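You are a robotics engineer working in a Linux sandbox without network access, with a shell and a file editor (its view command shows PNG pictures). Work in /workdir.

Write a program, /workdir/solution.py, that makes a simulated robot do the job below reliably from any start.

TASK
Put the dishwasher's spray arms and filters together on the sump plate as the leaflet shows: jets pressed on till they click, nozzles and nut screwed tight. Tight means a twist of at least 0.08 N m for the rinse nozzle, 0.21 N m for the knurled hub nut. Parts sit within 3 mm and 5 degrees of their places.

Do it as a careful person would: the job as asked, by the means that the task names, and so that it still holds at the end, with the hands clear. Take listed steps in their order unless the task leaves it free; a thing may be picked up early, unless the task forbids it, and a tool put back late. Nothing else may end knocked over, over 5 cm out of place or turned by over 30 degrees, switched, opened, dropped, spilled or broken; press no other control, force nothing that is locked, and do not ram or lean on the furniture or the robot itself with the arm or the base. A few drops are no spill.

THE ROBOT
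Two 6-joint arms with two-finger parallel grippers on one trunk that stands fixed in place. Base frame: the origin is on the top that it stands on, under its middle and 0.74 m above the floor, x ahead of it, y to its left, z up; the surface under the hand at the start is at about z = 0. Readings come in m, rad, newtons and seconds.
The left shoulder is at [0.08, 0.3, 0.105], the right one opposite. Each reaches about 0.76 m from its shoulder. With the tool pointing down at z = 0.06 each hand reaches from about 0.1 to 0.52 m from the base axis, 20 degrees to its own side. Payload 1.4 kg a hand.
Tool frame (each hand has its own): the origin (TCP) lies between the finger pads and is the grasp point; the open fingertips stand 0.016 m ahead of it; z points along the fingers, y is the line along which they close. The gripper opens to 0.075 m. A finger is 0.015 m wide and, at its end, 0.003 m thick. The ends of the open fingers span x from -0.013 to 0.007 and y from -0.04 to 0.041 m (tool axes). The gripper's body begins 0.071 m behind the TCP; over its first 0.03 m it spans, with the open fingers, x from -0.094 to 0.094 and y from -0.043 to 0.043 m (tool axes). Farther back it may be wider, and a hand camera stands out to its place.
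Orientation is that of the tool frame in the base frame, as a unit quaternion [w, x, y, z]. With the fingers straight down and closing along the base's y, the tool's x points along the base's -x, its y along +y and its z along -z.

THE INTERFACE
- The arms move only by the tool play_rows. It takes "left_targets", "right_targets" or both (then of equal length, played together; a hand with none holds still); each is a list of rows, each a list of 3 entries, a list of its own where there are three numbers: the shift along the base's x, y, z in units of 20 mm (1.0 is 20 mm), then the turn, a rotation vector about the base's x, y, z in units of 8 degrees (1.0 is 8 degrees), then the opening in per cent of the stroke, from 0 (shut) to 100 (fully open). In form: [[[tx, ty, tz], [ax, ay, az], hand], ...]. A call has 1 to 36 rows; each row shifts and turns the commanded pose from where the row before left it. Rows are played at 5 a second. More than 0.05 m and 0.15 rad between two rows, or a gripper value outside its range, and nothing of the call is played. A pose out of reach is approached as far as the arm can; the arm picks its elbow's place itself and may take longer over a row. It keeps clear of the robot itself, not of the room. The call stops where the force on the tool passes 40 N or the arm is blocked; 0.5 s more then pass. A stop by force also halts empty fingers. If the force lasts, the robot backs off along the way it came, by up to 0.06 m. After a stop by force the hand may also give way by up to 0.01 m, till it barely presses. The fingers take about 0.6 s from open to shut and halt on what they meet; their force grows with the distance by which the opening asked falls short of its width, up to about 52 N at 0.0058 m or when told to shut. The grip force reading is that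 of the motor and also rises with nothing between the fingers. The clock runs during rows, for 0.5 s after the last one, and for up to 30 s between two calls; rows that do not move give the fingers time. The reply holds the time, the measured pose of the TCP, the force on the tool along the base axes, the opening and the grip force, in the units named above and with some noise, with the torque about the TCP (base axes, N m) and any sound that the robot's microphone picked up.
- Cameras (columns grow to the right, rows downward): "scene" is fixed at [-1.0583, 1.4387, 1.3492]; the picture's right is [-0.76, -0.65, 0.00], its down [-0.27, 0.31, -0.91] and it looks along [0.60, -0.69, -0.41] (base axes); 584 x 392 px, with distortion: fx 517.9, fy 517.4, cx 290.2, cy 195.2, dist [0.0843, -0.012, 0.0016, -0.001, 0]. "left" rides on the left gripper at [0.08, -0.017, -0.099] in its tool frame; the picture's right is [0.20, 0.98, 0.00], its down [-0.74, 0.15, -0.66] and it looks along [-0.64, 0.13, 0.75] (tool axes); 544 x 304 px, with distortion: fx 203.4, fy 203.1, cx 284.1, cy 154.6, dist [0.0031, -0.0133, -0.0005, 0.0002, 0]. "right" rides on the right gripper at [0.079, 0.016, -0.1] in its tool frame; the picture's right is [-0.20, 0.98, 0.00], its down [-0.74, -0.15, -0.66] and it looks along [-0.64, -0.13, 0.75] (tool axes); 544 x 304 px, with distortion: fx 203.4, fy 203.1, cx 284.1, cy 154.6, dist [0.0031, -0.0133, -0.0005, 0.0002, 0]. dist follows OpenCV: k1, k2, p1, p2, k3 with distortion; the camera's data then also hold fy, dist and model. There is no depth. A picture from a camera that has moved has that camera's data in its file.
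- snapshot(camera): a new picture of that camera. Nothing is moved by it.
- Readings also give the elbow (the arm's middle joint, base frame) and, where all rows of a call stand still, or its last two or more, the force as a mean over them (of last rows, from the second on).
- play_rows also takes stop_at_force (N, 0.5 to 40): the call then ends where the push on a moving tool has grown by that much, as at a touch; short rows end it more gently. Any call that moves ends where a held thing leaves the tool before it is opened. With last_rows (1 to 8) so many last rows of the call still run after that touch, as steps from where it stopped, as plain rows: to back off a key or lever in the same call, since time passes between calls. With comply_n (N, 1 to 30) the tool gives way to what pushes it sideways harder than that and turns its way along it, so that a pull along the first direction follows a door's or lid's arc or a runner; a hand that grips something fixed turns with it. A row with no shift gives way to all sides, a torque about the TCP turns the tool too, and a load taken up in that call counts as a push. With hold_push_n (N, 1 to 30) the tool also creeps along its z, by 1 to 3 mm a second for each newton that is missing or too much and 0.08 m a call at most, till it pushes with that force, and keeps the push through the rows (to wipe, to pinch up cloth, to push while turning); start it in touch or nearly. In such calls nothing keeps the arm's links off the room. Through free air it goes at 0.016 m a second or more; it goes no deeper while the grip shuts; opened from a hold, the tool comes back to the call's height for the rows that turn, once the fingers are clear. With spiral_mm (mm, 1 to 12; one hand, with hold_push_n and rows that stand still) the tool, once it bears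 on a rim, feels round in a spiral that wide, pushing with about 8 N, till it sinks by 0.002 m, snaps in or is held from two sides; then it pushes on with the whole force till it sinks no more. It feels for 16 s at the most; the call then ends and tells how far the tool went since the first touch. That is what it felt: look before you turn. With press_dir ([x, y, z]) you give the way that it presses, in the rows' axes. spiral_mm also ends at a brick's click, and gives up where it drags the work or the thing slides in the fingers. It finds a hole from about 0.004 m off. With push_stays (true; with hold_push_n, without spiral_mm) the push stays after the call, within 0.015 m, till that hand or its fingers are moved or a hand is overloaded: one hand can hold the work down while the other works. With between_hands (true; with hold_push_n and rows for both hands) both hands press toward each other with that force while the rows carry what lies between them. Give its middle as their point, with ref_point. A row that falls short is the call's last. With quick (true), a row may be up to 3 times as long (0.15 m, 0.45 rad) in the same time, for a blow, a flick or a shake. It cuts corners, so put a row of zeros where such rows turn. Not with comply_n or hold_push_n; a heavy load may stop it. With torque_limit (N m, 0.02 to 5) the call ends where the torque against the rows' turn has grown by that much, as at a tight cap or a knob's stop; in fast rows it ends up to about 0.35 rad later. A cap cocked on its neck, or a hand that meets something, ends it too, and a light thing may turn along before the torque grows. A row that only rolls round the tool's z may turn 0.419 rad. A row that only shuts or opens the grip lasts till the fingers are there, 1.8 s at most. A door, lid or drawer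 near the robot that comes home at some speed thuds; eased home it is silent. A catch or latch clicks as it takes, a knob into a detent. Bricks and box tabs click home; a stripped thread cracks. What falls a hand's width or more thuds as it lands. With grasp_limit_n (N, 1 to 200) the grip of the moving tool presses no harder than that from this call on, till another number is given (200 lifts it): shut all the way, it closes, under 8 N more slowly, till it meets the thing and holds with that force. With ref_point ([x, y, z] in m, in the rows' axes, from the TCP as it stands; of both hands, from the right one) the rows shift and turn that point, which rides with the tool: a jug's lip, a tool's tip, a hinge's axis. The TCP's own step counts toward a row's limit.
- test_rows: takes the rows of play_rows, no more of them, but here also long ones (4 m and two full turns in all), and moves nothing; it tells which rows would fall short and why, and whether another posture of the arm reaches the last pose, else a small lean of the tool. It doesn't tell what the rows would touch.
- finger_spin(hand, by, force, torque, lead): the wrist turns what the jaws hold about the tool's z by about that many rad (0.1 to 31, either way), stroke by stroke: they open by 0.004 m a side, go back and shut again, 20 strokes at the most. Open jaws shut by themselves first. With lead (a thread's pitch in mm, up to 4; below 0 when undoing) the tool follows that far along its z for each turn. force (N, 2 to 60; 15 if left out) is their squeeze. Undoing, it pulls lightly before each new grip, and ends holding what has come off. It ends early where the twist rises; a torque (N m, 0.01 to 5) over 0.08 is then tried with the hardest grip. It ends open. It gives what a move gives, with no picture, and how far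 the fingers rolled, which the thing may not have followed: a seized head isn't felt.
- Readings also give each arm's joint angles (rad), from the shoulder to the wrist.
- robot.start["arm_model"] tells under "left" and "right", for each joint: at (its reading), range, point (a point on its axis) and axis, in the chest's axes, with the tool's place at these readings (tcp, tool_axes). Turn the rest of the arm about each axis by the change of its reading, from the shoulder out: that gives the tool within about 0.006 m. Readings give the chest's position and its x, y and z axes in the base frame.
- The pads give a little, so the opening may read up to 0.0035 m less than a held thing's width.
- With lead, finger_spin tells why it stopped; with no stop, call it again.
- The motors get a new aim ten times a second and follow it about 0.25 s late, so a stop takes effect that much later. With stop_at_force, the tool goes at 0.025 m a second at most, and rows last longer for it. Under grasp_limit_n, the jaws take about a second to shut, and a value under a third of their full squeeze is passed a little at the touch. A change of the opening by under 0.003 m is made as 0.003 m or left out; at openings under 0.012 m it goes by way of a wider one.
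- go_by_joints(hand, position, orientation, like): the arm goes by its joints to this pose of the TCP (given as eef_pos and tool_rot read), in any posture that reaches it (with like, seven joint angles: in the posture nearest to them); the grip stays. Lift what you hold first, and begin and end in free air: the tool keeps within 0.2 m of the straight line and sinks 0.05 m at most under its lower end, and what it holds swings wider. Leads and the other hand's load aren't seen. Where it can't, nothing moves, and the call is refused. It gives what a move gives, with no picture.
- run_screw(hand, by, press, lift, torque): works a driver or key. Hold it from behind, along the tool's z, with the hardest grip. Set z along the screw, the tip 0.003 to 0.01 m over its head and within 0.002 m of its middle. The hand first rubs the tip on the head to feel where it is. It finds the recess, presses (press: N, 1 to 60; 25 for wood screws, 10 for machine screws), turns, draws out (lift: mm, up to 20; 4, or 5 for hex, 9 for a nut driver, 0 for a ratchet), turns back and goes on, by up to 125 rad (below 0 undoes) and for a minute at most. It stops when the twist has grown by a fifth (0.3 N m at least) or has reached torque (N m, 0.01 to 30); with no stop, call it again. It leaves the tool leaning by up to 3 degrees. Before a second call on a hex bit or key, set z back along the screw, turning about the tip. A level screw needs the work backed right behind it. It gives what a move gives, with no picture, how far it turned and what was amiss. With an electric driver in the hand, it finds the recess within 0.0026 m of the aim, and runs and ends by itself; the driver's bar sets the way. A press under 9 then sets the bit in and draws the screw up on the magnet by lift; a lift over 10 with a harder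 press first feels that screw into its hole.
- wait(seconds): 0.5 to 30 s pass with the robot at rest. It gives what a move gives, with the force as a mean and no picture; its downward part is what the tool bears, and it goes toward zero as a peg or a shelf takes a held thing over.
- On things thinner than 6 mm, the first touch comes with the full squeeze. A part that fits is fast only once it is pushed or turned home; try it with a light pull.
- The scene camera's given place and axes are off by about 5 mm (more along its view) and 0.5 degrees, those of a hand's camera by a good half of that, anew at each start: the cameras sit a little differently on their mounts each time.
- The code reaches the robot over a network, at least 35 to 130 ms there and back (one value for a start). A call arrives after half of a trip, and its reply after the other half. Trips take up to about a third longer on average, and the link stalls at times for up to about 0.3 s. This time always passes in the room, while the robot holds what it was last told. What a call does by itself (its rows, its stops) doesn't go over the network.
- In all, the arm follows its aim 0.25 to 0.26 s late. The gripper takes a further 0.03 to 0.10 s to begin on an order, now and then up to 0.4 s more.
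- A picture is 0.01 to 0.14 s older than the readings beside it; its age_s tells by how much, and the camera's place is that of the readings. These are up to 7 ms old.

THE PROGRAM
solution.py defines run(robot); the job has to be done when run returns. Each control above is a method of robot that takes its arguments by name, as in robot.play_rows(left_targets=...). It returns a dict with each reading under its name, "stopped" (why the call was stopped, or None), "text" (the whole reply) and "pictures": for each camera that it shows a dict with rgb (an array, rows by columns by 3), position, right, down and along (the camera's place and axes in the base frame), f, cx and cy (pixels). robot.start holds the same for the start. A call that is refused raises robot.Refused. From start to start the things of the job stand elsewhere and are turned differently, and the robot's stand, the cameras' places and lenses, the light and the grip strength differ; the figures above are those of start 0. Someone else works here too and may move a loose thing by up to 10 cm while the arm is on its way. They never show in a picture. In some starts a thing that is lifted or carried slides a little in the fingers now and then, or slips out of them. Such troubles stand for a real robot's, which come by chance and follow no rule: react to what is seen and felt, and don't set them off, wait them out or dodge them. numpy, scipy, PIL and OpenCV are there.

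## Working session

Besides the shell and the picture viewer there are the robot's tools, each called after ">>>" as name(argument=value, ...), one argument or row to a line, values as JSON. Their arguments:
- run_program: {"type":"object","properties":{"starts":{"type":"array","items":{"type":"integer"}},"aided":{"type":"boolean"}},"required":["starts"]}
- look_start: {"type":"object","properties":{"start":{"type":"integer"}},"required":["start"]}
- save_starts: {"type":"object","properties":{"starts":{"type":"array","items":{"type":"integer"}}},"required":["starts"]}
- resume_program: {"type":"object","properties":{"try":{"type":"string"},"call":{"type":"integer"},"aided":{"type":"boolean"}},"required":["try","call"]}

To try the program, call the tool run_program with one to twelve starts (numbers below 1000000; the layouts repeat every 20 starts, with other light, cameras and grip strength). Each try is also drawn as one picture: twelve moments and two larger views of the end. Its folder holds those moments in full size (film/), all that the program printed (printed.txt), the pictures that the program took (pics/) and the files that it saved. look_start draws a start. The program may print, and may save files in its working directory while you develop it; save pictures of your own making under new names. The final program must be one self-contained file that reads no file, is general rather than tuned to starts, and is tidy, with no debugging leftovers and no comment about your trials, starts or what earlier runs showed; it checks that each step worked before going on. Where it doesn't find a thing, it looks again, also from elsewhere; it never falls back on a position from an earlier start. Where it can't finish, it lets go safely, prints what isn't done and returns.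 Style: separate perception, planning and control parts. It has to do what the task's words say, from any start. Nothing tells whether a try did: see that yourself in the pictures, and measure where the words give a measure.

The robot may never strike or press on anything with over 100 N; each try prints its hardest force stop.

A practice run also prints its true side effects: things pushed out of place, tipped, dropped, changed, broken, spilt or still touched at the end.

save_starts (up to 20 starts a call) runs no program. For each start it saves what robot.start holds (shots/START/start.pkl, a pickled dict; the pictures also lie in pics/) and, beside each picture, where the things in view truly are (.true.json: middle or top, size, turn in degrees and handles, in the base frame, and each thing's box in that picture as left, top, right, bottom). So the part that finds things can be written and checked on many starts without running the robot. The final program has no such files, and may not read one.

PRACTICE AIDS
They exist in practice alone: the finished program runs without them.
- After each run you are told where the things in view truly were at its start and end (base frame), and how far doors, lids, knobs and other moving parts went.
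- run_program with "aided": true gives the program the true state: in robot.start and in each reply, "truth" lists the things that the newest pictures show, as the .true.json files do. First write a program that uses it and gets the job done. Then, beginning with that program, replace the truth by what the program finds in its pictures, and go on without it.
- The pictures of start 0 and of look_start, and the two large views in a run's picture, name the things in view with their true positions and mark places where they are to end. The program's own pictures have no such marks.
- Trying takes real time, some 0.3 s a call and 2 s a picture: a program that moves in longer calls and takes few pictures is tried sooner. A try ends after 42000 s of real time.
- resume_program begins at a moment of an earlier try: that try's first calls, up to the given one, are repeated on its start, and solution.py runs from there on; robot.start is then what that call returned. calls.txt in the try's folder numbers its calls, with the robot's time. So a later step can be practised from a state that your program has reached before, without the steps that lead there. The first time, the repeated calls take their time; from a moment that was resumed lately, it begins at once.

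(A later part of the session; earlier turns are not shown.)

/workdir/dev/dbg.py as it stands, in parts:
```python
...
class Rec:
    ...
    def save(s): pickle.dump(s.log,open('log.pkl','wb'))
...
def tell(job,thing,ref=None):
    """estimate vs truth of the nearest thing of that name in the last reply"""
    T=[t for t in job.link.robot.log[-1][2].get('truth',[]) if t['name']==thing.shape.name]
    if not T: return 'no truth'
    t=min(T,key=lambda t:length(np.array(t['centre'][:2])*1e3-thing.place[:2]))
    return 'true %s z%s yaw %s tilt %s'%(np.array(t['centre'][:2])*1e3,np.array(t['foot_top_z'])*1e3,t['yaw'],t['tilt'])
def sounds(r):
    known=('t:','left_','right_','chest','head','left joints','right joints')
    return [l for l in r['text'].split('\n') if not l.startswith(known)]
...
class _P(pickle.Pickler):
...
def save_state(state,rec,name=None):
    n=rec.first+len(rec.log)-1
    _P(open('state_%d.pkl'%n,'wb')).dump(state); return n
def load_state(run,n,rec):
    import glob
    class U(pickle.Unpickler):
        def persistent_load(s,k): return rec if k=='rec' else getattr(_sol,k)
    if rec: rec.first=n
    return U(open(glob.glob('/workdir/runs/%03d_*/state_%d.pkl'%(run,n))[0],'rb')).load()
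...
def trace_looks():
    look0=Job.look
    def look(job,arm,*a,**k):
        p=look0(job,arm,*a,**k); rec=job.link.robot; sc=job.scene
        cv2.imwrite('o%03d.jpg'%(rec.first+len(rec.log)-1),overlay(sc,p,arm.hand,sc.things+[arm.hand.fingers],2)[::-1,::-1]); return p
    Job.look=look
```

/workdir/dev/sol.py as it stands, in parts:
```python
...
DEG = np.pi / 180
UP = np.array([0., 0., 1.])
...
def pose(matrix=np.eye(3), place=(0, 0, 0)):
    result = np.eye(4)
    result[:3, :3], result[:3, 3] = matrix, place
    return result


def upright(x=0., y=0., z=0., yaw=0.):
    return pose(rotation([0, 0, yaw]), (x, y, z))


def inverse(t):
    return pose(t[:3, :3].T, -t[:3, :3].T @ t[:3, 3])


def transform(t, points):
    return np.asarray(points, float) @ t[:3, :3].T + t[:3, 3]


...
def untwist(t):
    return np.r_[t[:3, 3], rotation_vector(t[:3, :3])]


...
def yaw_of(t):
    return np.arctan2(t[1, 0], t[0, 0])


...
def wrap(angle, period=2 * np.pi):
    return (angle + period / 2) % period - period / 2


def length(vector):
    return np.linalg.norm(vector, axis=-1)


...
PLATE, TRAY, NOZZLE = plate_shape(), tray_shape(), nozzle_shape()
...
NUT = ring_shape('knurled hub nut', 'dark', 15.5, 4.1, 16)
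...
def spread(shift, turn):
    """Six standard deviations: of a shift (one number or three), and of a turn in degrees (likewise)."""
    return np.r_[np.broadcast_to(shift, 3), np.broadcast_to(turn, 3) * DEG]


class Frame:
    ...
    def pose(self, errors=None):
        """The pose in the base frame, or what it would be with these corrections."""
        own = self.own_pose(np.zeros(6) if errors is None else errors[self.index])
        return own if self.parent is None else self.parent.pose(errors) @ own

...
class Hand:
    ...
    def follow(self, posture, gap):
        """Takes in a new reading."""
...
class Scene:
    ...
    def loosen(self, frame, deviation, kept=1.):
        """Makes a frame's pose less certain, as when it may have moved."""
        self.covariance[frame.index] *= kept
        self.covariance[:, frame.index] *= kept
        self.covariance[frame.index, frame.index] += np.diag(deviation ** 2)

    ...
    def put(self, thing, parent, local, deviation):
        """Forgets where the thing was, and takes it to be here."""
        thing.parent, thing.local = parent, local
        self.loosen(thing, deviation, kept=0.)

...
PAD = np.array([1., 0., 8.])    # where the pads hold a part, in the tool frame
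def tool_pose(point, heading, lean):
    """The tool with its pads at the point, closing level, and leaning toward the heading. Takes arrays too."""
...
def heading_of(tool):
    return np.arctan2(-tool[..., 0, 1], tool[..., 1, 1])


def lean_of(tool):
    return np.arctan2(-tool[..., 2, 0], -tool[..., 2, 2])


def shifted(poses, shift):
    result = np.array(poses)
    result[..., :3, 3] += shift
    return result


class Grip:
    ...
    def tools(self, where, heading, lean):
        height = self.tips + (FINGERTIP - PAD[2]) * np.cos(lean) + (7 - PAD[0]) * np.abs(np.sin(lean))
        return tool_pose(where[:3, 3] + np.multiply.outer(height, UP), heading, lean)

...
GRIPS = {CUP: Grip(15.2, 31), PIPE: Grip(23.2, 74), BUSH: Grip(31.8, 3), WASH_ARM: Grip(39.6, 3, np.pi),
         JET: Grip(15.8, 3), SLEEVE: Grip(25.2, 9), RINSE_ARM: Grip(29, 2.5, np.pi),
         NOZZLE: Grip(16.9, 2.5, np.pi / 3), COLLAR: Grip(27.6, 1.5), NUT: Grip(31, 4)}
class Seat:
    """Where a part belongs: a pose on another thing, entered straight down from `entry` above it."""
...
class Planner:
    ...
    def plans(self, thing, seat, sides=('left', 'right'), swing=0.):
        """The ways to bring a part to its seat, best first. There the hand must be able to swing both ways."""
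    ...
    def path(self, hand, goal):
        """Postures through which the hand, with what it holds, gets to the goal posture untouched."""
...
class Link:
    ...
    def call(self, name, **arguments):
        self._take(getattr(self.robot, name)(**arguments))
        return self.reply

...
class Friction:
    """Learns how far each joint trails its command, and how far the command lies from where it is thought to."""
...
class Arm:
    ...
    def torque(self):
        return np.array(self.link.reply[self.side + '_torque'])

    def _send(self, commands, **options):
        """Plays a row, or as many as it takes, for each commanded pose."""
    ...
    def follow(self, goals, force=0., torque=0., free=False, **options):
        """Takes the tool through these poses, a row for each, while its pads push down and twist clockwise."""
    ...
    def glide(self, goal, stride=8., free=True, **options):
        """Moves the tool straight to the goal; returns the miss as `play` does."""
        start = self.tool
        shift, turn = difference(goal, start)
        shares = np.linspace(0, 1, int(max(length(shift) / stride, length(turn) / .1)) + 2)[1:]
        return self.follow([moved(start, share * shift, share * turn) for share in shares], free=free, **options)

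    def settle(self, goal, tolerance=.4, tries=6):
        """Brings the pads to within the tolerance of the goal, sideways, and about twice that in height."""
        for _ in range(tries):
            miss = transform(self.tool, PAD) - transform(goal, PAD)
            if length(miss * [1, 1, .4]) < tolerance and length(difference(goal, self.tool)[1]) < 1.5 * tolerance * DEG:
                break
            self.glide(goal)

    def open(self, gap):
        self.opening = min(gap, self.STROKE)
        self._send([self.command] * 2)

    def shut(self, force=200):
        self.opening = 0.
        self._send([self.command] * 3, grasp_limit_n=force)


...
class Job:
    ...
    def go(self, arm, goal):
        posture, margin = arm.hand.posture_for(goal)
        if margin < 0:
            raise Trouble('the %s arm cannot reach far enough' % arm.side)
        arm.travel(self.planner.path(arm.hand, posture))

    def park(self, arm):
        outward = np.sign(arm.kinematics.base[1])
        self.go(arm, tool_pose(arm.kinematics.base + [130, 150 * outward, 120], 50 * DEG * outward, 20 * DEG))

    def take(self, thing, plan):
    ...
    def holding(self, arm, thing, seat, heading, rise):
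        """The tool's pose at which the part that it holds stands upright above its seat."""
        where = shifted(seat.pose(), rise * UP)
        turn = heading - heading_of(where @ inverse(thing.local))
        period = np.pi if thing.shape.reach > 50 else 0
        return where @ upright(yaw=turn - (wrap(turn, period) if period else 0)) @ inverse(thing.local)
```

View /workdir/start0/pics/000_scene.png

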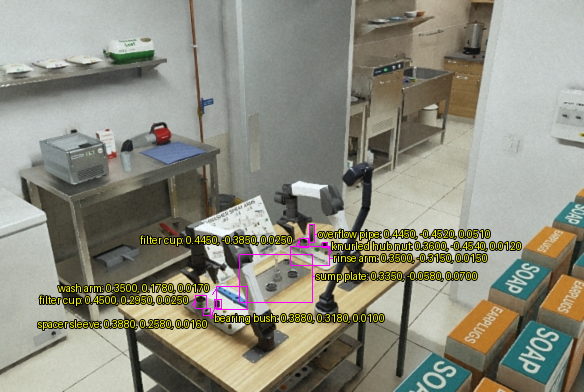

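```bash
cd /workdir; ls runs/015_start1 runs/015_start1/pics | head -40; cat runs/015_start1/printed.txt | cut -c1-200 | tail -45; ls tmp pics; cat tmp/t3.py; cat tmp/grid.py
```

```text
runs/015_start1:
calls.txt
film
film.png
log.pkl
o572.jpg
pics
printed.txt
solution.py

runs/015_start1/pics:
629_right.json
629_right.png
   s2 0 at [-0.85  0.01  1.24] head -0.0 F [-0.7  0.2  0.9] M 0.03 gap 18.2 z[106. 128.] yaw 32.0 tilt 0 []
   s2 -15 at [-0.55 -0.19  1.05] head -14.8 F [-2.4 -0.8  0.1] M 0.05 gap 18.2 z[106. 128.] yaw 32.0 tilt 0 []
   s2 -30 at [-0.97  0.28  0.86] head -29.8 F [-2.2 -1.   0.7] M 0.07 gap 18.2 z[106. 128.] yaw 32.0 tilt 0 []
   s2 -45 at [-0.93 -0.11  0.91] head -45.0 F [-2.3 -1.  -0.8] M 0.04 gap 18.2 z[106. 128.] yaw 32.0 tilt 0 []
   s2 -60 at [-0.88 -0.02  1.22] head -59.7 F [-1.9 -0.6  0.4] M 0.04 gap 18.2 z[106. 128.] yaw 33.0 tilt 0 []
   back at [-0.38 -0.52  0.3 ] head 60.1 F [1.7 0.8 0.2] M -0.02 gap 24.299999999999997 z[106. 128.] yaw 33.0 tilt 0 []
   s3 45 at [-1.23 -0.19  0.18] head 45.0 F [-3.1 -1.8  0.2] M 0.08 gap 18.2 z[106. 128.] yaw 30.0 tilt 0 []
   s3 30 at [-1.83  0.66 -0.12] head 30.0 F [-2.  -1.9  0.4] M 0.02 gap 18.2 z[106. 128.] yaw 30.0 tilt 0 []
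   s3 15 at [-2.22  0.23  0.01] head 15.2 F [-2.8 -1.7 -0.4] M 0.02 gap 18.2 z[106. 128.] yaw 30.0 tilt 0 []
   s3 0 at [-2.78  0.59  0.36] head 0.1 F [-2.3 -2.3  0.1] M 0.03 gap 18.2 z[105. 128.] yaw 30.0 tilt 0 []
   s3 -15 at [-2.22 -0.08  0.57] head -14.8 F [-1.5 -1.4 -0.4] M 0.04 gap 18.2 z[105. 129.] yaw 32.0 tilt 1 []
   s3 -30 at [-2.29 -0.37  0.67] head -29.8 F [-2.6 -2.7 -0.1] M 0.05 gap 18.2 z[104. 130.] yaw 33.0 tilt 1 []
   s3 -45 at [-1.76 -0.45  1.21] head -44.8 F [-1.9 -1.6  0.6] M 0.06 gap 18.2 z[104. 131.] yaw 34.0 tilt 1 []
   s3 -60 at [-1.46  0.28  0.77] head -59.7 F [-1.4  0.4 -0.5] M 0.05 gap 18.2 z[104. 130.] yaw 34.0 tilt 1 []
   back at [-0.19  0.25  3.25] head 59.9 F [2.4 2.2 0.3] M 0.01 gap 24.299999999999997 z[106. 128.] yaw 34.0 tilt 0 []
   s4 45 at [-0.45  0.53  2.87] head 45.4 F [-1.9 -0.9  0.3] M 0.05 gap 18.2 z[106. 128.] yaw 31.0 tilt 1 []
   s4 30 at [-1.9   3.11  2.73] head 30.4 F [-1.5 -1.   0.1] M 0.1 gap 18.2 z[105. 129.] yaw 28.0 tilt 1 []
   s4 15 at [-3.87  7.16  2.82] head 16.1 F [-4.9 -1.4 -0.1] M 0.11 gap 18.2 z[106. 129.] yaw 23.0 tilt 2 []
   s4 0 at [-5.24 10.05  2.97] head 1.5 F [-2.7 -0.2  0.4] M 0.17 gap 18.2 z[106. 129.] yaw 20.0 tilt 3 []
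   s4 -3 at [-6.13 11.38  3.42] head -1.4 F [-1.8  1.8 -0.8] M 0.21 gap 18.2 z[106. 129.] yaw 18.0 tilt 3 []
   s4 -6 at [-6.38 11.78  3.15] head -4.7 F [-3.   0.1  0.6] M 0.19 gap 18.2 z[106. 129.] yaw 18.0 tilt 3 []
   s4 -9 at [-0.51  1.87  3.39] head -8.8 F [-1.3 -0.4  0.4] M 0.08 gap 16.0 z[105. 129.] yaw 31.0 tilt 1 []
   s4 -12 at [-1.44  3.31  3.59] head -11.5 F [-2.2 -1.9 -0.4] M 0.09 gap 16.0 z[105. 129.] yaw 29.0 tilt 1 []
   s4 -15 at [-2.46  5.35  3.75] head -14.3 F [-1.2  0.4  0.1] M 0.11 gap 16.0 z[105. 130.] yaw 26.0 tilt 1 []
   s4 -18 at [-3.54  7.26  3.79] head -17.2 F [-0.7  2.1  1.4] M 0.18 gap 16.0 z[104. 130.] yaw 24.0 tilt 1 []
   s4 -21 at [-3.99  9.07  3.94] head -19.8 F [-0.8  3.9  0.4] M 0.17 gap 16.0 z[104. 130.] yaw 22.0 tilt 2 []
   s4 -24 at [-4.74  9.99  3.86] head -22.6 F [0.1 3.1 0.7] M 0.17 gap 16.0 z[104. 130.] yaw 21.0 tilt 2 []
   s4 -27 at [-5.23 11.79  3.79] head -25.7 F [0.3 4.7 1.1] M 0.21 gap 16.0 z[104. 130.] yaw 18.0 tilt 2 []
   s4 -30 at [-6.17 13.83  3.88] head -28.4 F [-2.3  2.5  0.5] M 0.2 gap 16.0 z[104. 130.] yaw 16.0 tilt 3 []
   s4 -33 at [-7.25 15.72  4.72] head -31.3 F [-2.6  1.9 -0.6] M 0.28 gap 16.0 z[103. 132.] yaw 13.0 tilt 3 []
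   s4 -36 at [-7.97 17.95  5.07] head -34.2 F [-2.6  3.6 -1.9] M 0.24 gap 16.0 z[103. 133.] yaw 10.0 tilt 4 []
   s4 -39 at [-8.22 20.13  5.85] head -36.8 F [-3.6  2.1 -3.2] M 0.28 gap 16.0  z[101. 135.] yaw 8.0 tilt 5 []
   s4 -42 at [-8.47 22.78  6.65] head -39.8 F [-3.2  2.7 -2.9] M 0.31 gap 16.0  z[100. 136.] yaw 5.0 tilt 6 []
   s4 -45 at [-8.48 25.03  7.33] head -42.6 F [-3.6  2.8 -3.2] M 0.37 gap 16.0  z[ 99. 137.] yaw 3.0 tilt 7 []
   s4 -48 at [-8.58 27.05  8.12] head -45.0 F [-4.2  4.2 -3.4] M 0.39 gap 16.0  z[ 98. 139.] yaw 0.0 tilt 7 []
   s4 -51 at [-8.65 29.57  8.04] head -47.9 F [-3.1  5.6 -2.2] M 0.43 gap 16.0 z[ 98. 139.] yaw -2.0 tilt 8 []
   s4 -54 at [-8.43 32.11  8.38] head -50.6 F [-3.5  4.3 -3.7] M 0.46 gap 16.0 z[ 97. 140.] yaw -5.0 tilt 8 []
   s4 -57 at [-8.31 34.3   8.49] head -53.7 F [-3.1  5.5 -3.1] M 0.5 gap 16.0 z[ 97. 140.] yaw -7.0 tilt 8 []
   s4 -60 at [-7.81 36.22  8.75] head -56.1 F [-2.6  7.9 -0.6] M 0.52 gap 16.0 z[ 97. 141.] yaw -9.0 tilt 8 []
   back at [-0.55 -0.22  7.37] head 60.1 F [0.6 0.1 0.2] M -0.01 gap 24.0  z[106. 128.] yaw 6.0 tilt 0 []
   s5 57 at [ 2.53 -0.04  7.47] head 56.9 F [-1.4 -2.2 -1.5] M 0.01 gap 0.0  z[106. 128.] yaw 6.0 tilt 0 []
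   s5 54 at [1.2  1.6  6.67] head 54.4 F [1.7 0.9 1.1] M 0.04 gap 0.0  z[106. 128.] yaw 6.0 tilt 0 []
   s5 51 at [1.51 0.9  6.11] head 51.1 F [0.9 2.7 1.7] M 0.02 gap 0.0  z[106. 128.] yaw 6.0 tilt 0 []
   s5 48 at [0.21 0.54 6.17] head 48.3 F [0.4 1.4 0.6] M 0.05 gap 0.0  z[106. 128.] yaw 6.0 tilt 0 []
   s5 45 at [1.34 0.19 5.12] head 45.0 F [-0.6 -0.6 -0.2] M 0.05 gap 0.0  z[106. 128.] yaw 6.0 tilt 0 []
pics:

tmp:
b0.py
b1.py
b2.py
b3.py
b4.py
e1.py
e2.py
e3.py
f2.py
f3.py
fing.pkl
fing.py
fingfit.pkl
fr.py
g.png
grid.py
k1.py
k2.py
k3.py
k4.py
m0.png
m12.png
m18.png
m6.png
mont.py
p1.py
reach.py
sc3.pkl
sc4.pkl
t1.py
t2.py
t3.py
tri.py
up.png
up.py
zoom.py
import sys; sys.path.insert(0,'dev')
from dbg import *
from grid import grid
ims=[]
for s in (0,1,2,4,6,10,13,17):
    log=load_log(7,s); st=with_rgb(log[0][2]); sc=Scene(st); feed(sc,st)
    for h,H in sc.hands.items(): sc.observe(Picture(st['pictures'][h]),H,[H.fingers])
    seen=set()
    for n,k,r in log[1:]:
        if n!='snapshot': feed(sc,r); continue
        h=k['camera']; H=sc.hands[h]
        if h in seen: continue
        seen.add(h); pic=Picture(with_rgb(r)['pictures'][h]); t=time.time()
        res=Finder(sc,pic,H).find(TRAY,(340,310 if h=='left' else -330,0),190); t1=time.time()
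        tr=sc.add(TRAY,res[0][1],spread((12,12,.1),(.05,.05,4)),H.camera)
        sc.observe(pic,H,[tr,H.fingers],attempts=2)
        print(s,h,[(round(a,2),*map(int,untwist(w)[[0,1,5]]*[1,1,57])) for a,w in res[:3]],'fit',round(tr.fit,2),tr.place,H.joints.offsets*57.3,round(t1-t,1),round(time.time()-t1,1))
        if s in (1,10,17): ims.append(overlay(sc,pic,H,None,2))
grid(ims,s=0.85,cols=2)
import sys, cv2, numpy as np
def grid(files,out='/workdir/tmp/g.png',s=1.5,cols=2,rot=True,crop=None):
    ims=[]
    for f in files:
        im=cv2.imread(f) if isinstance(f,str) else f
        if crop: im=im[crop[1]:crop[3],crop[0]:crop[2]]
        if rot: im=im[::-1,::-1]
        im=cv2.resize(np.ascontiguousarray(im),None,fx=s,fy=s,interpolation=cv2.INTER_CUBIC)
        if isinstance(f,str): cv2.putText(im,f.split('/')[-1],(5,18),0,0.6,(0,0,255),2)
        ims.append(im)
    while len(ims)%cols: ims.append(ims[0]*0)
    cv2.imwrite(out,np.vstack([np.hstack(ims[i:i+cols]) for i in range(0,len(ims),cols)]))
if __name__=='__main__':
    grid(sys.argv[3:],s=float(sys.argv[1]),cols=int(sys.argv[2]))
```

```bash
cd /workdir; cat runs/014_start1/solution.py; sed -n 1,30p runs/014_start1/printed.txt | cut -c1-180; ls runs/014_start1
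```

```text
import sys; sys.path.insert(0,'/workdir/dev')
from dbg import *
trace_looks()
RESUME=(13,380); UPTO=14
def torque(A): return A.link.reply[A.side+'_torque']
def run(robot):
    rec=Rec(robot)
    try:
        job,plate,seats,k0=load_state(*RESUME,rec); sc=job.scene
        one=lambda s:[t for t in sc.things if t.shape is s and t.parent is None]
        seats[12].local=upright(0,0,106,35*DEG); seats[13]=seats[15]
        for k,seat in list(enumerate(seats))[k0:UPTO]:
            print('STEP',k,'state',save_state((job,plate,seats,k),rec))
            c=sorted(one(seat.shape),key=lambda t:length(t.place-seat.pose()[:3,3]))[0]
            plan=job.planner.plans(c,seat,swing=30*DEG*(c.shape is NOZZLE))[0]; A=job.arms[plan.side]
            for B in job.arms.values():
                if B is not A and abs(B.tool[1,3])<400: job.park(B)
            job.take(c,plan); print(c.shape.name,plan.side,round(plan.lean/DEG),'gap',A.hand.gap,'fit',round(c.fit,2),'held',transform(inverse(A.tool),c.place))
            h0=plan.fitting+30*DEG*(c.shape is NOZZLE)
            G=lambda rise,h=0: job.holding(A,c,seat,h0+h,rise)
            job.go(A,G(seat.entry+12)); job.look(A); A.glide(G(seat.entry+3)); job.look(A); A.settle(G(seat.entry+3))
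            print('  est',c.place,tell(job,c),'on',seat.on.place,tell(job,seat.on),round(c.fit,2),round(seat.on.fit,2))
            if c.shape is NOZZLE:
                print('HOVER state',save_state((job,plate,seats,k,c,plan),rec))
                def show(tag): print('  ',tag,'at',c.place-seat.pose()[:3,3],'F',A.force,'M',torque(A)[2],tell(job,c)[5:],tell(job,seat.on)[-28:],sounds(job.link.reply))
                for rise in (8,6,4,2,0,-2): A.glide(G(rise),2,learn=0); show(rise)
                for stroke in range(10):
                    z=(c.place-seat.pose()[:3,3])[2]; z=max(z,-3)
                    for h in (30,60):
                        A.play([A.loaded(G(z,-(h-d)*DEG),-1.5*UP) for d in (22.5,15,7.5,0)],learn=0); show('s%d %d'%(stroke,h))
                    if abs(torque(A)[2])>.12: break
                    A.glide(A.tool,learn=0); A.open(24); A.glide(G(max(z,0),0),learn=0); show('back'); A.shut()
                print('END state',save_state((job,plate,seats,k,c,plan),rec)); job.look(A)
                return
            else:
                rise=seat.entry+3; low=-4
                while rise>low:
                    rise=max(low,rise-12); m=A.glide(G(rise),4,learn=0)
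                    print('   rise',rise,'at',c.place-seat.pose()[:3,3],'F',A.force,tell(job,c)[-28:],sounds(job.link.reply))
                    if m[2]>7: break
                A.glide(A.tool,learn=0)
            A.open(GRIPS[c.shape].width+10); sc.put(c,seat.on,seat.local,spread((.7,.7,1),(1,1,3)))
            sc.loosen(plate,spread((.5,.5,0),(0,0,.2)))
            if seat.on is not plate: sc.loosen(seat.on,spread(.3,(.5,.5,1)))
            A.glide(shifted(A.tool,max(seat.entry+8-8*(c.shape is BUSH),25)*UP),15); job.look(A)
            print('  placed',untwist(c.local)*[1,1,1,57,57,57],round(c.fit,2),tell(job,c),tell(job,seat.on))
    finally: rec.save()
STEP 12 state 380
rinse arm right 15 gap 28.299999999999997 fit 0.39 held [ 4.31 -0.26 18.13]
  est [319.75 -19.38 143.06] true [319. -20.] z[143. 165.] yaw 35.0 tilt 0 on [319.31 -19.46   0.66] true [320. -20.] z[  0. 139.] yaw -90.0 tilt 0 0.34 0.48
   rise 25.0 at [-0.79  0.58 25.43] F [2.  1.8 0.7] z[132. 154.] yaw 35.0 tilt 0 []
   rise 13.0 at [-0.16 -0.08 13.69] F [ 1.8  1.9 -0.4] z[120. 142.] yaw 35.0 tilt 0 []
   rise 1.0 at [0.22 0.33 1.28] F [ 1.6  2.2 -1.1] z[107. 130.] yaw 35.0 tilt 0 []
   rise -4 at [ 0.29  0.22 -0.41] F [2.  1.7 0.9] z[105. 129.] yaw 35.0 tilt 1 []
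  placed [ -0.15  -0.29 105.83  -0.01   0.08  34.95] 0.44 true [319. -20.] z[106. 128.] yaw 35.0 tilt 0 true [320. -20.] z[  0. 139.] yaw -90.0 tilt 0
STEP 13 state 408
rinse nozzle right 10 gap 18.0 fit 0.2 held [ 2.76 -0.44 17.25]
  est [272.93 -51.38 131.86] no truth on [319.24 -18.34 106.48] true [319. -20.] z[106. 128.] yaw 35.0 tilt 0 0.25 0.41
HOVER state 426
   8 at [-0.87 -0.15  7.24] F [1.1 1.8 1. ] M 0.0 uth z[106. 128.] yaw 35.0 tilt 0 []
   6 at [-0.03 -1.38  5.92] F [0.3 0.1 0.3] M 0.0 uth z[106. 128.] yaw 35.0 tilt 0 []
   4 at [-0.79 -0.06  5.3 ] F [0.4 2.2 0.2] M 0.0 uth z[106. 128.] yaw 35.0 tilt 0 []
   2 at [-0.15 -0.46  2.16] F [3.  3.3 1.5] M 0.0 uth z[106. 128.] yaw 35.0 tilt 0 []
   0 at [-0.47 -0.07  1.83] F [1.6 1.1 0.6] M 0.0 uth z[106. 128.] yaw 35.0 tilt 0 []
   -2 at [-0.12 -0.6   1.51] F [2.1 2.9 4.7] M -0.02 uth z[105. 129.] yaw 35.0 tilt 1 []
   s0 30 at [-2.44  2.41  1.27] F [-2.1 -2.5 -1.7] M 0.06 uth z[105. 130.] yaw 29.0 tilt 1 []
   s0 60 at [-3.22  3.3   1.45] F [-1.9 -2.  -1.8] M 0.06 uth z[105. 129.] yaw 28.0 tilt 0 []
   back at [-1.06  0.27  2.32] F [1. 1. 2.] M -0.01 uth z[106. 128.] yaw 32.0 tilt 0 []
   s1 30 at [-3.59  2.05  1.89] F [-1.1  0.  -0.2] M 0.06 uth z[105. 128.] yaw 29.0 tilt 0 []
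   s1 60 at [-3.7   2.56  1.76] F [-2.  -2.6  0.7] M 0.06 uth z[105. 129.] yaw 29.0 tilt 0 []
   back at [-0.8   0.56  2.56] F [ 1.2 -0.3  0.1] M -0.04 uth z[106. 128.] yaw 31.0 tilt 0 []
   s2 30 at [-4.11  2.49  2.11] F [-0.7 -0.4  0.7] M 0.06 uth z[106. 128.] yaw 28.0 tilt 0 []
   s2 60 at [-3.77  2.92  2.19] F [-0.9  1.1  0.2] M 0.08 uth z[106. 128.] yaw 29.0 tilt 0 []
   back at [-2.01 -0.4   2.86] F [-0.2 -0.9 -1. ] M -0.07 uth z[106. 128.] yaw 31.0 tilt 0 []
   s3 30 at [-4.31  1.17  2.6 ] F [-0.4 -0.5 -0.1] M 0.03 uth z[106. 128.] yaw 29.0 tilt 0 []
   s3 60 at [-4.51  2.28  2.44] F [-1.2  0.2  0.9] M 0.04 uth z[106. 128.] yaw 29.0 tilt 0 []
   back at [-1.24 -0.01  2.95] F [1.  1.  0.2] M -0.04 uth z[106. 128.] yaw 32.0 tilt 0 []
calls.txt
film
film.png
log.pkl
o384.jpg
o386.jpg
o389.jpg
o392.jpg
o394.jpg
o408.jpg
o411.jpg
o413.jpg
o417.jpg
o420.jpg
o422.jpg
o493.jpg
pics
printed.txt
solution.py
state_380.pkl
state_408.pkl
state_426.pkl
state_492.pkl
```

```bash
cd /workdir; cat > solution.py <<'EOF'
import sys; sys.path.insert(0,'/workdir/dev')
from dbg import *
trace_looks()
RESUME=(14,426)
def screw(job,A,c,seat,h0,limit,final,push=1.,strokes=16,step=7.5):
    width=GRIPS[c.shape].width
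    tool=A.tool; lean=lean_of(tool); centre=transform(inverse(tool),c.place)
    nominal=seat.pose()
    def G(h,z):
        t=tool_pose(np.zeros(3),h0+h*DEG,lean); t[:3,3]=nominal[:3,3]+z*UP-t[:3,:3]@centre; return t
    at=lambda: transform(A.tool,centre)-nominal[:3,3]
    def show(tag): print('  ',tag,'at',at(),'head',round(wrap(heading_of(A.tool)-h0)/DEG,1),'F',A.force,'M',A.torque[2],'gap',round(A.hand.gap,1),tell(job,c)[-28:],tell(job,seat.on)[-28:],[s[:150] for s in sounds(job.link.reply)])
    def arc(a,b,z,step): return [G(h,z) for h in np.linspace(a,b,int(abs(a-b)/step+1.99))[1:]]
    z=at()[2]; h=wrap(heading_of(A.tool)-h0)/DEG; total=0
    for stroke in range(strokes):
        try:
            A.follow(arc(h,-60,z,step),force=push,torque_limit=limit); total+=h+60; show('s%d'%stroke); h=-60
        except Trouble as e:
            show('STOP s%d %s'%(stroke,e)); h1=wrap(heading_of(A.tool)-h0)/DEG; total+=h-h1; h=h1
            job.link.call('wait',seconds=.5); show('wait'); print('total',total)
            A._send([A.command]*2); show('hold')
            return G,h,z,show,arc
        A.open(width+8); A.follow(arc(-60,60-30*(c.shape is NOZZLE and gap>17.2 if stroke else 0),z,8),free=True); h=wrap(heading_of(A.tool)-h0)/DEG; A.shut(); gap=A.hand.gap
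def run(robot):
    rec=Rec(robot)
    try:
        job,plate,seats,k,c,plan=load_state(*RESUME,rec); sc=job.scene; seat=seats[13]; A=job.arms['right']
        for B in job.arms.values(): B.friction=Friction()
        h0=plan.fitting
        G=lambda rise,h=0: job.holding(A,c,seat,h0+30*DEG,rise)
        A.glide(G(1),2,free=False)
        G,h,z,show,arc=screw(job,A,c,seat,h0,.1,.2)
        print('state',save_state((job,plate,seats,k,c,plan),rec))
        for limit in (.1,.1,.1,.1,.2,.4):
            if h<-50:
                A.open(25); A.follow(arc(h,h+60,z,8),free=True); h+=60; A.shut(); show('regrip')
            try: A.follow(arc(h,max(h-30,-70),z,1.5),force=1,torque_limit=limit); show('no stop %g'%limit)
            except Trouble as e: show('limit %g'%limit)
            h=wrap(heading_of(A.tool)-h0)/DEG
        job.look(A)
    finally: rec.save()
EOF
```

```text
(no output)
```

>>> resume_program(
  try="014_start1",
  call=426,
  aided=true,
)

```text
start 1: the program ran to its end; ended at 670 s after 47 calls; force stops 0; side effects: rinse nozzle0 is still touched; picture: runs/016_start1/film.png
truly, at the start (base frame, m): sump plate middle [0.32, -0.02, 0.07], turned -90.0 degrees; filter cup middle [0.45, 0.345, 0.025], turned -90.0 degrees; filter cup middle [0.445, -0.335, 0.025], turned -90.0 degrees; overflow pipe middle [0.445, -0.402, 0.051], turned -90.0 degrees; bearing bush middle [0.388, 0.368, 0.01], turned -90.0 degrees; wash arm middle [0.35, 0.228, 0.017], turned 0.0 degrees; spacer sleeve middle [0.377, 0.276, 0.016], turned 1.0 degrees; rinse arm middle [0.35, -0.265, 0.015], turned 0.0 degrees; top collar middle [0.342, -0.317, 0.008], turned -54.0 degrees; knurled hub nut middle [0.36, -0.404, 0.012], turned -90.0 degrees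; wash jet middle [0.242, 0.37, 0.013], turned -90.0 degrees; wash jet middle [0.242, 0.315, 0.013], turned -90.0 degrees; wash jet middle [0.288, 0.37, 0.013], turned -90.0 degrees; wash jet middle [0.288, 0.315, 0.013], turned -90.0 degrees; wash jet middle [0.334, 0.37, 0.013], turned -90.0 degrees; wash jet middle [0.334, 0.315, 0.013], turned -90.0 degrees
truly, at the end (base frame, m): sump plate middle [0.32, -0.02, 0.07], turned -90.0 degrees; filter cup middle [0.284, 0.053, 0.029], turned -90.0 degrees; filter cup middle [0.284, -0.093, 0.029], turned -90.0 degrees; overflow pipe middle [0.377, -0.152, 0.055], turned -45.0 degrees; bearing bush middle [0.32, -0.02, 0.058], turned -152.0 degrees; wash arm middle [0.32, -0.02, 0.077], turned -91.0 degrees; spacer sleeve middle [0.32, -0.02, 0.094], turned -54.0 degrees; rinse arm middle [0.32, -0.021, 0.119], turned -15.0 degrees; top collar middle [0.342, -0.317, 0.008], turned -54.0 degrees; knurled hub nut middle [0.36, -0.404, 0.012], turned -90.0 degrees; wash jet middle [0.319, -0.131, 0.09], turned 164.0 degrees; wash jet middle [0.322, 0.091, 0.092], turned -121.0 degrees; wash jet middle [0.319, -0.098, 0.09], turned -152.0 degrees; wash jet middle [0.321, 0.058, 0.092], turned -132.0 degrees; wash jet middle [0.32, -0.065, 0.09], turned -152.0 degrees; wash jet middle [0.321, 0.025, 0.092], turned -110.0 degrees
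.78  0.92  2.72] head -59.9 F [-2.3 -1.7 -0.1] M 0.03 gap 16.0 no truth z[106. 128.] yaw 32.0 tilt 0 []
   s5 at [-1.81 -0.66  0.63] head -59.6 F [-1.8 -0.9 -0.1] M 0.0 gap 16.3 no truth z[105. 129.] yaw 35.0 tilt 1 []
   s6 at [-1.71  0.89  1.72] head -59.4 F [-0.3  0.   0.3] M 0.02 gap 16.3 no truth z[105. 129.] yaw 32.0 tilt 1 []
   s7 at [-2.64  1.78  1.7 ] head -59.3 F [-3.5 -3.8 -0.8] M 0.08 gap 16.0 no truth z[106. 128.] yaw 31.0 tilt 0 []
   s8 at [-1.7   0.89  1.68] head -59.9 F [-0.7  0.9  1. ] M 0.02 gap 16.0 no truth z[106. 128.] yaw 33.0 tilt 0 []
   STOP s9 the right arm stopped in row 10 (right hand): the torque grew by the amount asked; the commanded pose is now the measured one at [-5.43  6.3   1.01] head -5.3 F [1.3 1.4 0.7] M -0.04 gap 16.0 no truth z[104. 131.] yaw 26.0 tilt 2 ['stopped in row 10 (right hand): the torque grew by the amount asked; the commanded pose is now the measured one']
   wait at [-5.47  6.38  0.96] head -5.4 F [-0.7  0.1 -0.3] M -0.01 gap 16.0 no truth z[104. 131.] yaw 26.0 tilt 2 []
total 1085.8632420327413
   hold at [-5.47  6.38  0.96] head -5.4 F [-0.6  0.3  0.2] M 0.0 gap 16.0 no truth z[104. 130.] yaw 26.0 tilt 2 []
state 466
   limit 0.1 at [-5.83  8.35  0.68] head -11.6 F [-0.7  0.2  0.5] M -0.04 gap 16.0 no truth z[104. 130.] yaw 24.0 tilt 2 ['stopped in row 7 (right hand): the torque grew by the amount asked; the commanded pose is now the measured one']
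   limit 0.1 at [-6.01  8.46  0.79] head -12.5 F [ 0.5 -0.4  0.7] M -0.01 gap 16.0 no truth z[104. 130.] yaw 24.0 tilt 2 ['stopped in row 3 (right hand): the torque grew by the amount asked; the commanded pose is now the measured one']
   limit 0.1 at [-5.8   8.08  0.83] head -13.2 F [-0.9 -0.3  0.2] M 0.01 gap 16.0 no truth z[104. 131.] yaw 24.0 tilt 2 ['stopped in row 3 (right hand): the torque grew by the amount asked; the commanded pose is now the measured one']
   limit 0.1 at [-5.96  7.82  0.87] head -13.6 F [-0.5  0.6  0.5] M -0.01 gap 16.0 no truth z[104. 131.] yaw 24.0 tilt 2 ['stopped in row 3 (right hand): the torque grew by the amount asked; the commanded pose is now the measured one']
   limit 0.2 at [-10.42  24.72   3.17] head -36.7 F [-0.7  0.   0.8] M 0.01 gap 16.0 no truth  z[101. 135.] yaw 6.0 tilt 6 ['stopped in row 18 (right hand): the torque grew by the amount asked; the commanded pose is now the measured one']
   no stop 0.4 at [-8.37 42.38  4.63] head -62.4 F [-3.1  7.6 -2.6] M 0.66 gap 16.5 no truth [ 98. 140.] yaw -15.0 tilt 9 []
```

```bash
cd /workdir
cat > solution.py <<'EOF'
import sys; sys.path.insert(0,'/workdir/dev')
from dbg import *
trace_looks()
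RESUME=(16,466)
def screw(job,A,c,seat,nominal,h0,limit,final,push=1.,strokes=30,step=7.5):
    grip=GRIPS[c.shape]; lean=lean_of(A.tool)
    G=lambda h: grip.tools(nominal,h0+h*DEG,lean)
    head=lambda: wrap(heading_of(A.tool)-h0)/DEG
    at=lambda: transform(A.tool,PAD)-transform(G(head()),PAD)
    def show(tag): print('  ',tag,'at',at(),'head',round(head(),1),'F',A.force,'M',A.torque[2],'gap',round(A.hand.gap,1),tell(job,c)[-28:],tell(job,seat.on)[-28:],[s[:30] for s in sounds(job.link.reply)])
    def arc(a,b,step): return [G(h) for h in np.linspace(a,b,int(abs(a-b)/step+1.99))[1:]]
    total=0
    for stroke in range(strokes):
        h=head(); gap=A.hand.gap
        try:
            A.follow(arc(h,-60,step),force=push,torque_limit=limit); total+=h+60
            if c.shape is NUT or stroke%4==0: show('s%d'%stroke)
        except Trouble as e:
            show('STOP s%d'%stroke); total+=h-head(); print('total',total); h=head()
            if c.shape is NUT: return G,arc,show,head
            while h>-62:
                h-=3; A.follow([G(h)],force=push); show('t')
                if A.torque[2]>final:
                    A.glide(A.tool,free=False); show('relaxed'); return
        A.open(grip.width+8); A.follow(arc(head(),60-30*(c.shape is NOZZLE and gap>17.2),8),free=True); A.shut()
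def run(robot):
    rec=Rec(robot)
    try:
        job,plate,seats,k,c,plan=load_state(*RESUME,rec); sc=job.scene; A=job.arms['right']
        rinse=seats[13].on; one=lambda s:[t for t in sc.things if t.shape is s and t.parent is None]
        A.open(25); sc.put(c,rinse,seats[13].local,spread((.3,.3,.5),(1,1,20))); sc.loosen(rinse,spread(.3,(.5,.5,6)))
        A.glide(shifted(A.tool,25*UP),15); job.look(A); print('rinse',yaw_of(rinse.local)/DEG,tell(job,rinse))
        S=[Seat(NOZZLE,rinse,upright(x,0,14),8) for x in (57,106.4,-106.4)]+seats[-2:]
        for seat in S:
            print('STEP',seat.shape.name,'state',save_state((job,plate,seats,k),rec))
            c=sorted(one(seat.shape),key=lambda t:length(t.place-seat.pose()[:3,3]))[0]; scr=c.shape in (NOZZLE,NUT)
            plan=job.planner.plans(c,seat,swing=60*DEG*scr)[0]; A=job.arms[plan.side]
            for B in job.arms.values():
                if B is not A and abs(B.tool[1,3])<400: job.park(B)
            job.take(c,plan); print(c.shape.name,plan.side,round(plan.lean/DEG),'gap',A.hand.gap,'fit',round(c.fit,2),'held',transform(inverse(A.tool),c.place))
            G=lambda rise: job.holding(A,c,seat,plan.fitting+60*DEG*scr,rise)
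            job.go(A,G(seat.entry+12)); job.look(A); A.glide(G(seat.entry+3)); job.look(A); A.settle(G(seat.entry+3))
            print('  est',c.place,tell(job,c),'on',seat.on.place,tell(job,seat.on),round(c.fit,2),round(seat.on.fit,2))
            if c.shape is NUT: print('HOVER',save_state((job,plate,seats,k,c,plan),rec))
            for rise in ((10,8,6,4,2,0,-2) if c.shape is NUT else (0,) if scr else (8,-3)):
                m=A.glide(G(rise),3,free=False)
                print('   rise',rise,'at',c.place-seat.pose()[:3,3],'F',A.force,tell(job,c)[-28:],sounds(job.link.reply))
            if c.shape is NUT:
                G,arc,show,head=screw(job,A,c,seat,seat.pose(),plan.fitting,.15,.4,push=3)
                print('END',save_state((job,plate,seats,k,c,plan),rec)); h=head()
                for i in range(12):
                    h-=1.5; A.follow([G(h)],force=3); show('t')
                return
            if scr: screw(job,A,c,seat,seat.pose(),plan.fitting,.12,.2)
            else: A.glide(A.tool,free=False)
            A.open(GRIPS[c.shape].width+8); sc.put(c,seat.on,seat.local,spread((.5,.5,.7),(1,1,20)))
            sc.loosen(plate,spread((.5,.5,0),(0,0,.2))); sc.loosen(rinse,spread(.3,(.5,.5,6 if scr else 1)))
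            A.glide(shifted(A.tool,max(seat.entry+8,25)*UP),15); job.look(A)
            print('  placed',untwist(c.local)*[1,1,1,57,57,57],round(c.fit,2),tell(job,c),'rinse',yaw_of(rinse.local)/DEG,tell(job,rinse))
    finally: rec.save()
EOF
```

```text
(no output)
```

>>> resume_program(
  try="016_start1",
  call=466,
  aided=true,
)

```text
start 1: the program ran to its end; ended at 2055 s after 596 calls; force stops 0; side effects: sump nut is still touched; picture: runs/017_start1/film.png
truly, at the start (base frame, m): sump plate middle [0.32, -0.02, 0.07], turned -90.0 degrees; filter cup middle [0.45, 0.345, 0.025], turned -90.0 degrees; filter cup middle [0.445, -0.335, 0.025], turned -90.0 degrees; overflow pipe middle [0.445, -0.402, 0.051], turned -90.0 degrees; bearing bush middle [0.388, 0.368, 0.01], turned -90.0 degrees; wash arm middle [0.35, 0.228, 0.017], turned 0.0 degrees; spacer sleeve middle [0.377, 0.276, 0.016], turned 1.0 degrees; rinse arm middle [0.35, -0.265, 0.015], turned 0.0 degrees; top collar middle [0.342, -0.317, 0.008], turned -54.0 degrees; knurled hub nut middle [0.36, -0.404, 0.012], turned -90.0 degrees; wash jet middle [0.242, 0.37, 0.013], turned -90.0 degrees; wash jet middle [0.242, 0.315, 0.013], turned -90.0 degrees; wash jet middle [0.288, 0.37, 0.013], turned -90.0 degrees; wash jet middle [0.288, 0.315, 0.013], turned -90.0 degrees; wash jet middle [0.334, 0.37, 0.013], turned -90.0 degrees; wash jet middle [0.334, 0.315, 0.013], turned -90.0 degrees
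truly, at the end (base frame, m): sump plate middle [0.32, -0.02, 0.07], turned -90.0 degrees; filter cup middle [0.284, 0.053, 0.029], turned -90.0 degrees; filter cup middle [0.284, -0.093, 0.029], turned -90.0 degrees; overflow pipe middle [0.377, -0.152, 0.055], turned -45.0 degrees; bearing bush middle [0.32, -0.02, 0.058], turned -151.0 degrees; wash arm middle [0.32, -0.02, 0.077], turned -90.0 degrees; spacer sleeve middle [0.32, -0.02, 0.094], turned -62.0 degrees; rinse arm middle [0.319, -0.02, 0.117], turned -10.0 degrees; top collar middle [0.32, -0.02, 0.125], turned -1.0 degrees; knurled hub nut middle [0.32, -0.02, 0.137], turned 18.0 degrees; wash jet middle [0.321, -0.131, 0.09], turned 165.0 degrees; wash jet middle [0.319, 0.091, 0.092], turned -120.0 degrees; wash jet middle [0.321, -0.098, 0.09], turned -151.0 degrees; wash jet middle [0.32, 0.058, 0.092], turned -131.0 degrees; wash jet middle [0.32, -0.065, 0.09], turned -151.0 degrees; wash jet middle [0.32, 0.025, 0.092], turned -109.0 degrees
t [ 0.41  0.6  -1.15] head -60.4 F [-1.8 -1.6 -0.3] M -0.02 gap 29.7 [131. 147.] yaw -89.0 tilt 0 [  0. 139.] yaw -90.0 tilt 0 []
   s13 at [ 1.41  0.35 -0.21] head -59.1 F [-0.6 -2.4  2.1] M 0.07 gap 30.7 [131. 147.] yaw 151.0 tilt 0 [  0. 139.] yaw -90.0 tilt 0 []
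   s14 at [ 0.31  0.71 -1.37] head -60.0 F [-1.4 -4.1  0.9] M 0.05 gap 30.2 z[131. 147.] yaw 29.0 tilt 0 [  0. 139.] yaw -90.0 tilt 0 []
   s15 at [ 1.69  0.13 -0.69] head -59.7 F [-0.7 -3.3  0.8] M 0.02 gap 29.5 [130. 146.] yaw -89.0 tilt 0 [  0. 139.] yaw -90.0 tilt 0 []
   s16 at [-0.12  0.84 -1.15] head -59.8 F [ 0.3 -0.4  2. ] M 0.02 gap 30.7 [130. 146.] yaw 151.0 tilt 0 [  0. 139.] yaw -90.0 tilt 0 []
   STOP s17 at [ 1.24  0.11 -1.16] head -57.1 F [0.7 0.1 2. ] M -0.02 gap 30.5 z[129. 145.] yaw 33.0 tilt 0 [  0. 139.] yaw -90.0 tilt 0 ['stopped in row 17 (right hand)']
total 2156.970953871054
END 1050
   t at [ 0.94  0.39 -1.1 ] head -57.3 F [-0.4 -3.3  0.1] M 0.14 gap 30.5 z[129. 145.] yaw 33.0 tilt 0 [  0. 139.] yaw -90.0 tilt 0 []
   t at [ 0.87  0.75 -1.68] head -58.3 F [-2.2 -3.1 -0.1] M 0.22 gap 30.5 z[129. 145.] yaw 32.0 tilt 0 [  0. 139.] yaw -90.0 tilt 0 []
   t at [ 0.69  0.47 -1.59] head -59.9 F [-1.5 -3.9 -0.9] M 0.2 gap 30.5 z[129. 145.] yaw 30.0 tilt 0 [  0. 139.] yaw -90.0 tilt 0 []
   t at [ 0.63  0.7  -1.55] head -61.5 F [-2.  -3.9  1. ] M 0.3 gap 30.5 z[129. 145.] yaw 29.0 tilt 0 [  0. 139.] yaw -90.0 tilt 0 []
   t at [ 0.91  0.48 -1.59] head -62.0 F [-0.6 -1.9  2.3] M 0.26 gap 30.5 z[129. 145.] yaw 28.0 tilt 0 [  0. 139.] yaw -90.0 tilt 0 []
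   t at [ 0.88  0.46 -1.7 ] head -63.4 F [-0.4 -2.3  1.8] M 0.32 gap 30.5 z[129. 145.] yaw 27.0 tilt 0 [  0. 139.] yaw -90.0 tilt 0 []
   t at [ 0.83  0.28 -1.65] head -64.5 F [ 1.6 -2.3  0.7] M 0.34 gap 30.5 z[129. 145.] yaw 26.0 tilt 0 [  0. 139.] yaw -90.0 tilt 0 []
   t at [ 0.99  0.36 -1.41] head -66.4 F [-1.5 -5.1  0.2] M 0.36 gap 30.5 z[129. 145.] yaw 24.0 tilt 0 [  0. 139.] yaw -90.0 tilt 0 []
   t at [ 0.75  0.57 -1.55] head -67.9 F [-1.1 -2.9  1. ] M 0.39 gap 30.5 z[129. 145.] yaw 22.0 tilt 0 [  0. 139.] yaw -90.0 tilt 0 []
   t at [ 0.65  0.37 -1.52] head -69.5 F [-0.3 -4.8  0. ] M 0.46 gap 30.5 z[129. 145.] yaw 21.0 tilt 0 [  0. 139.] yaw -90.0 tilt 0 []
   t at [ 0.6   0.24 -1.56] head -70.8 F [-1.5 -4.8 -0.1] M 0.53 gap 30.5 z[129. 145.] yaw 19.0 tilt 0 [  0. 139.] yaw -90.0 tilt 0 []
   t at [ 0.85  0.09 -1.73] head -72.1 F [-1.8 -4.9 -0.2] M 0.5 gap 30.5 z[129. 145.] yaw 18.0 tilt 0 [  0. 139.] yaw -90.0 tilt 0 []
```

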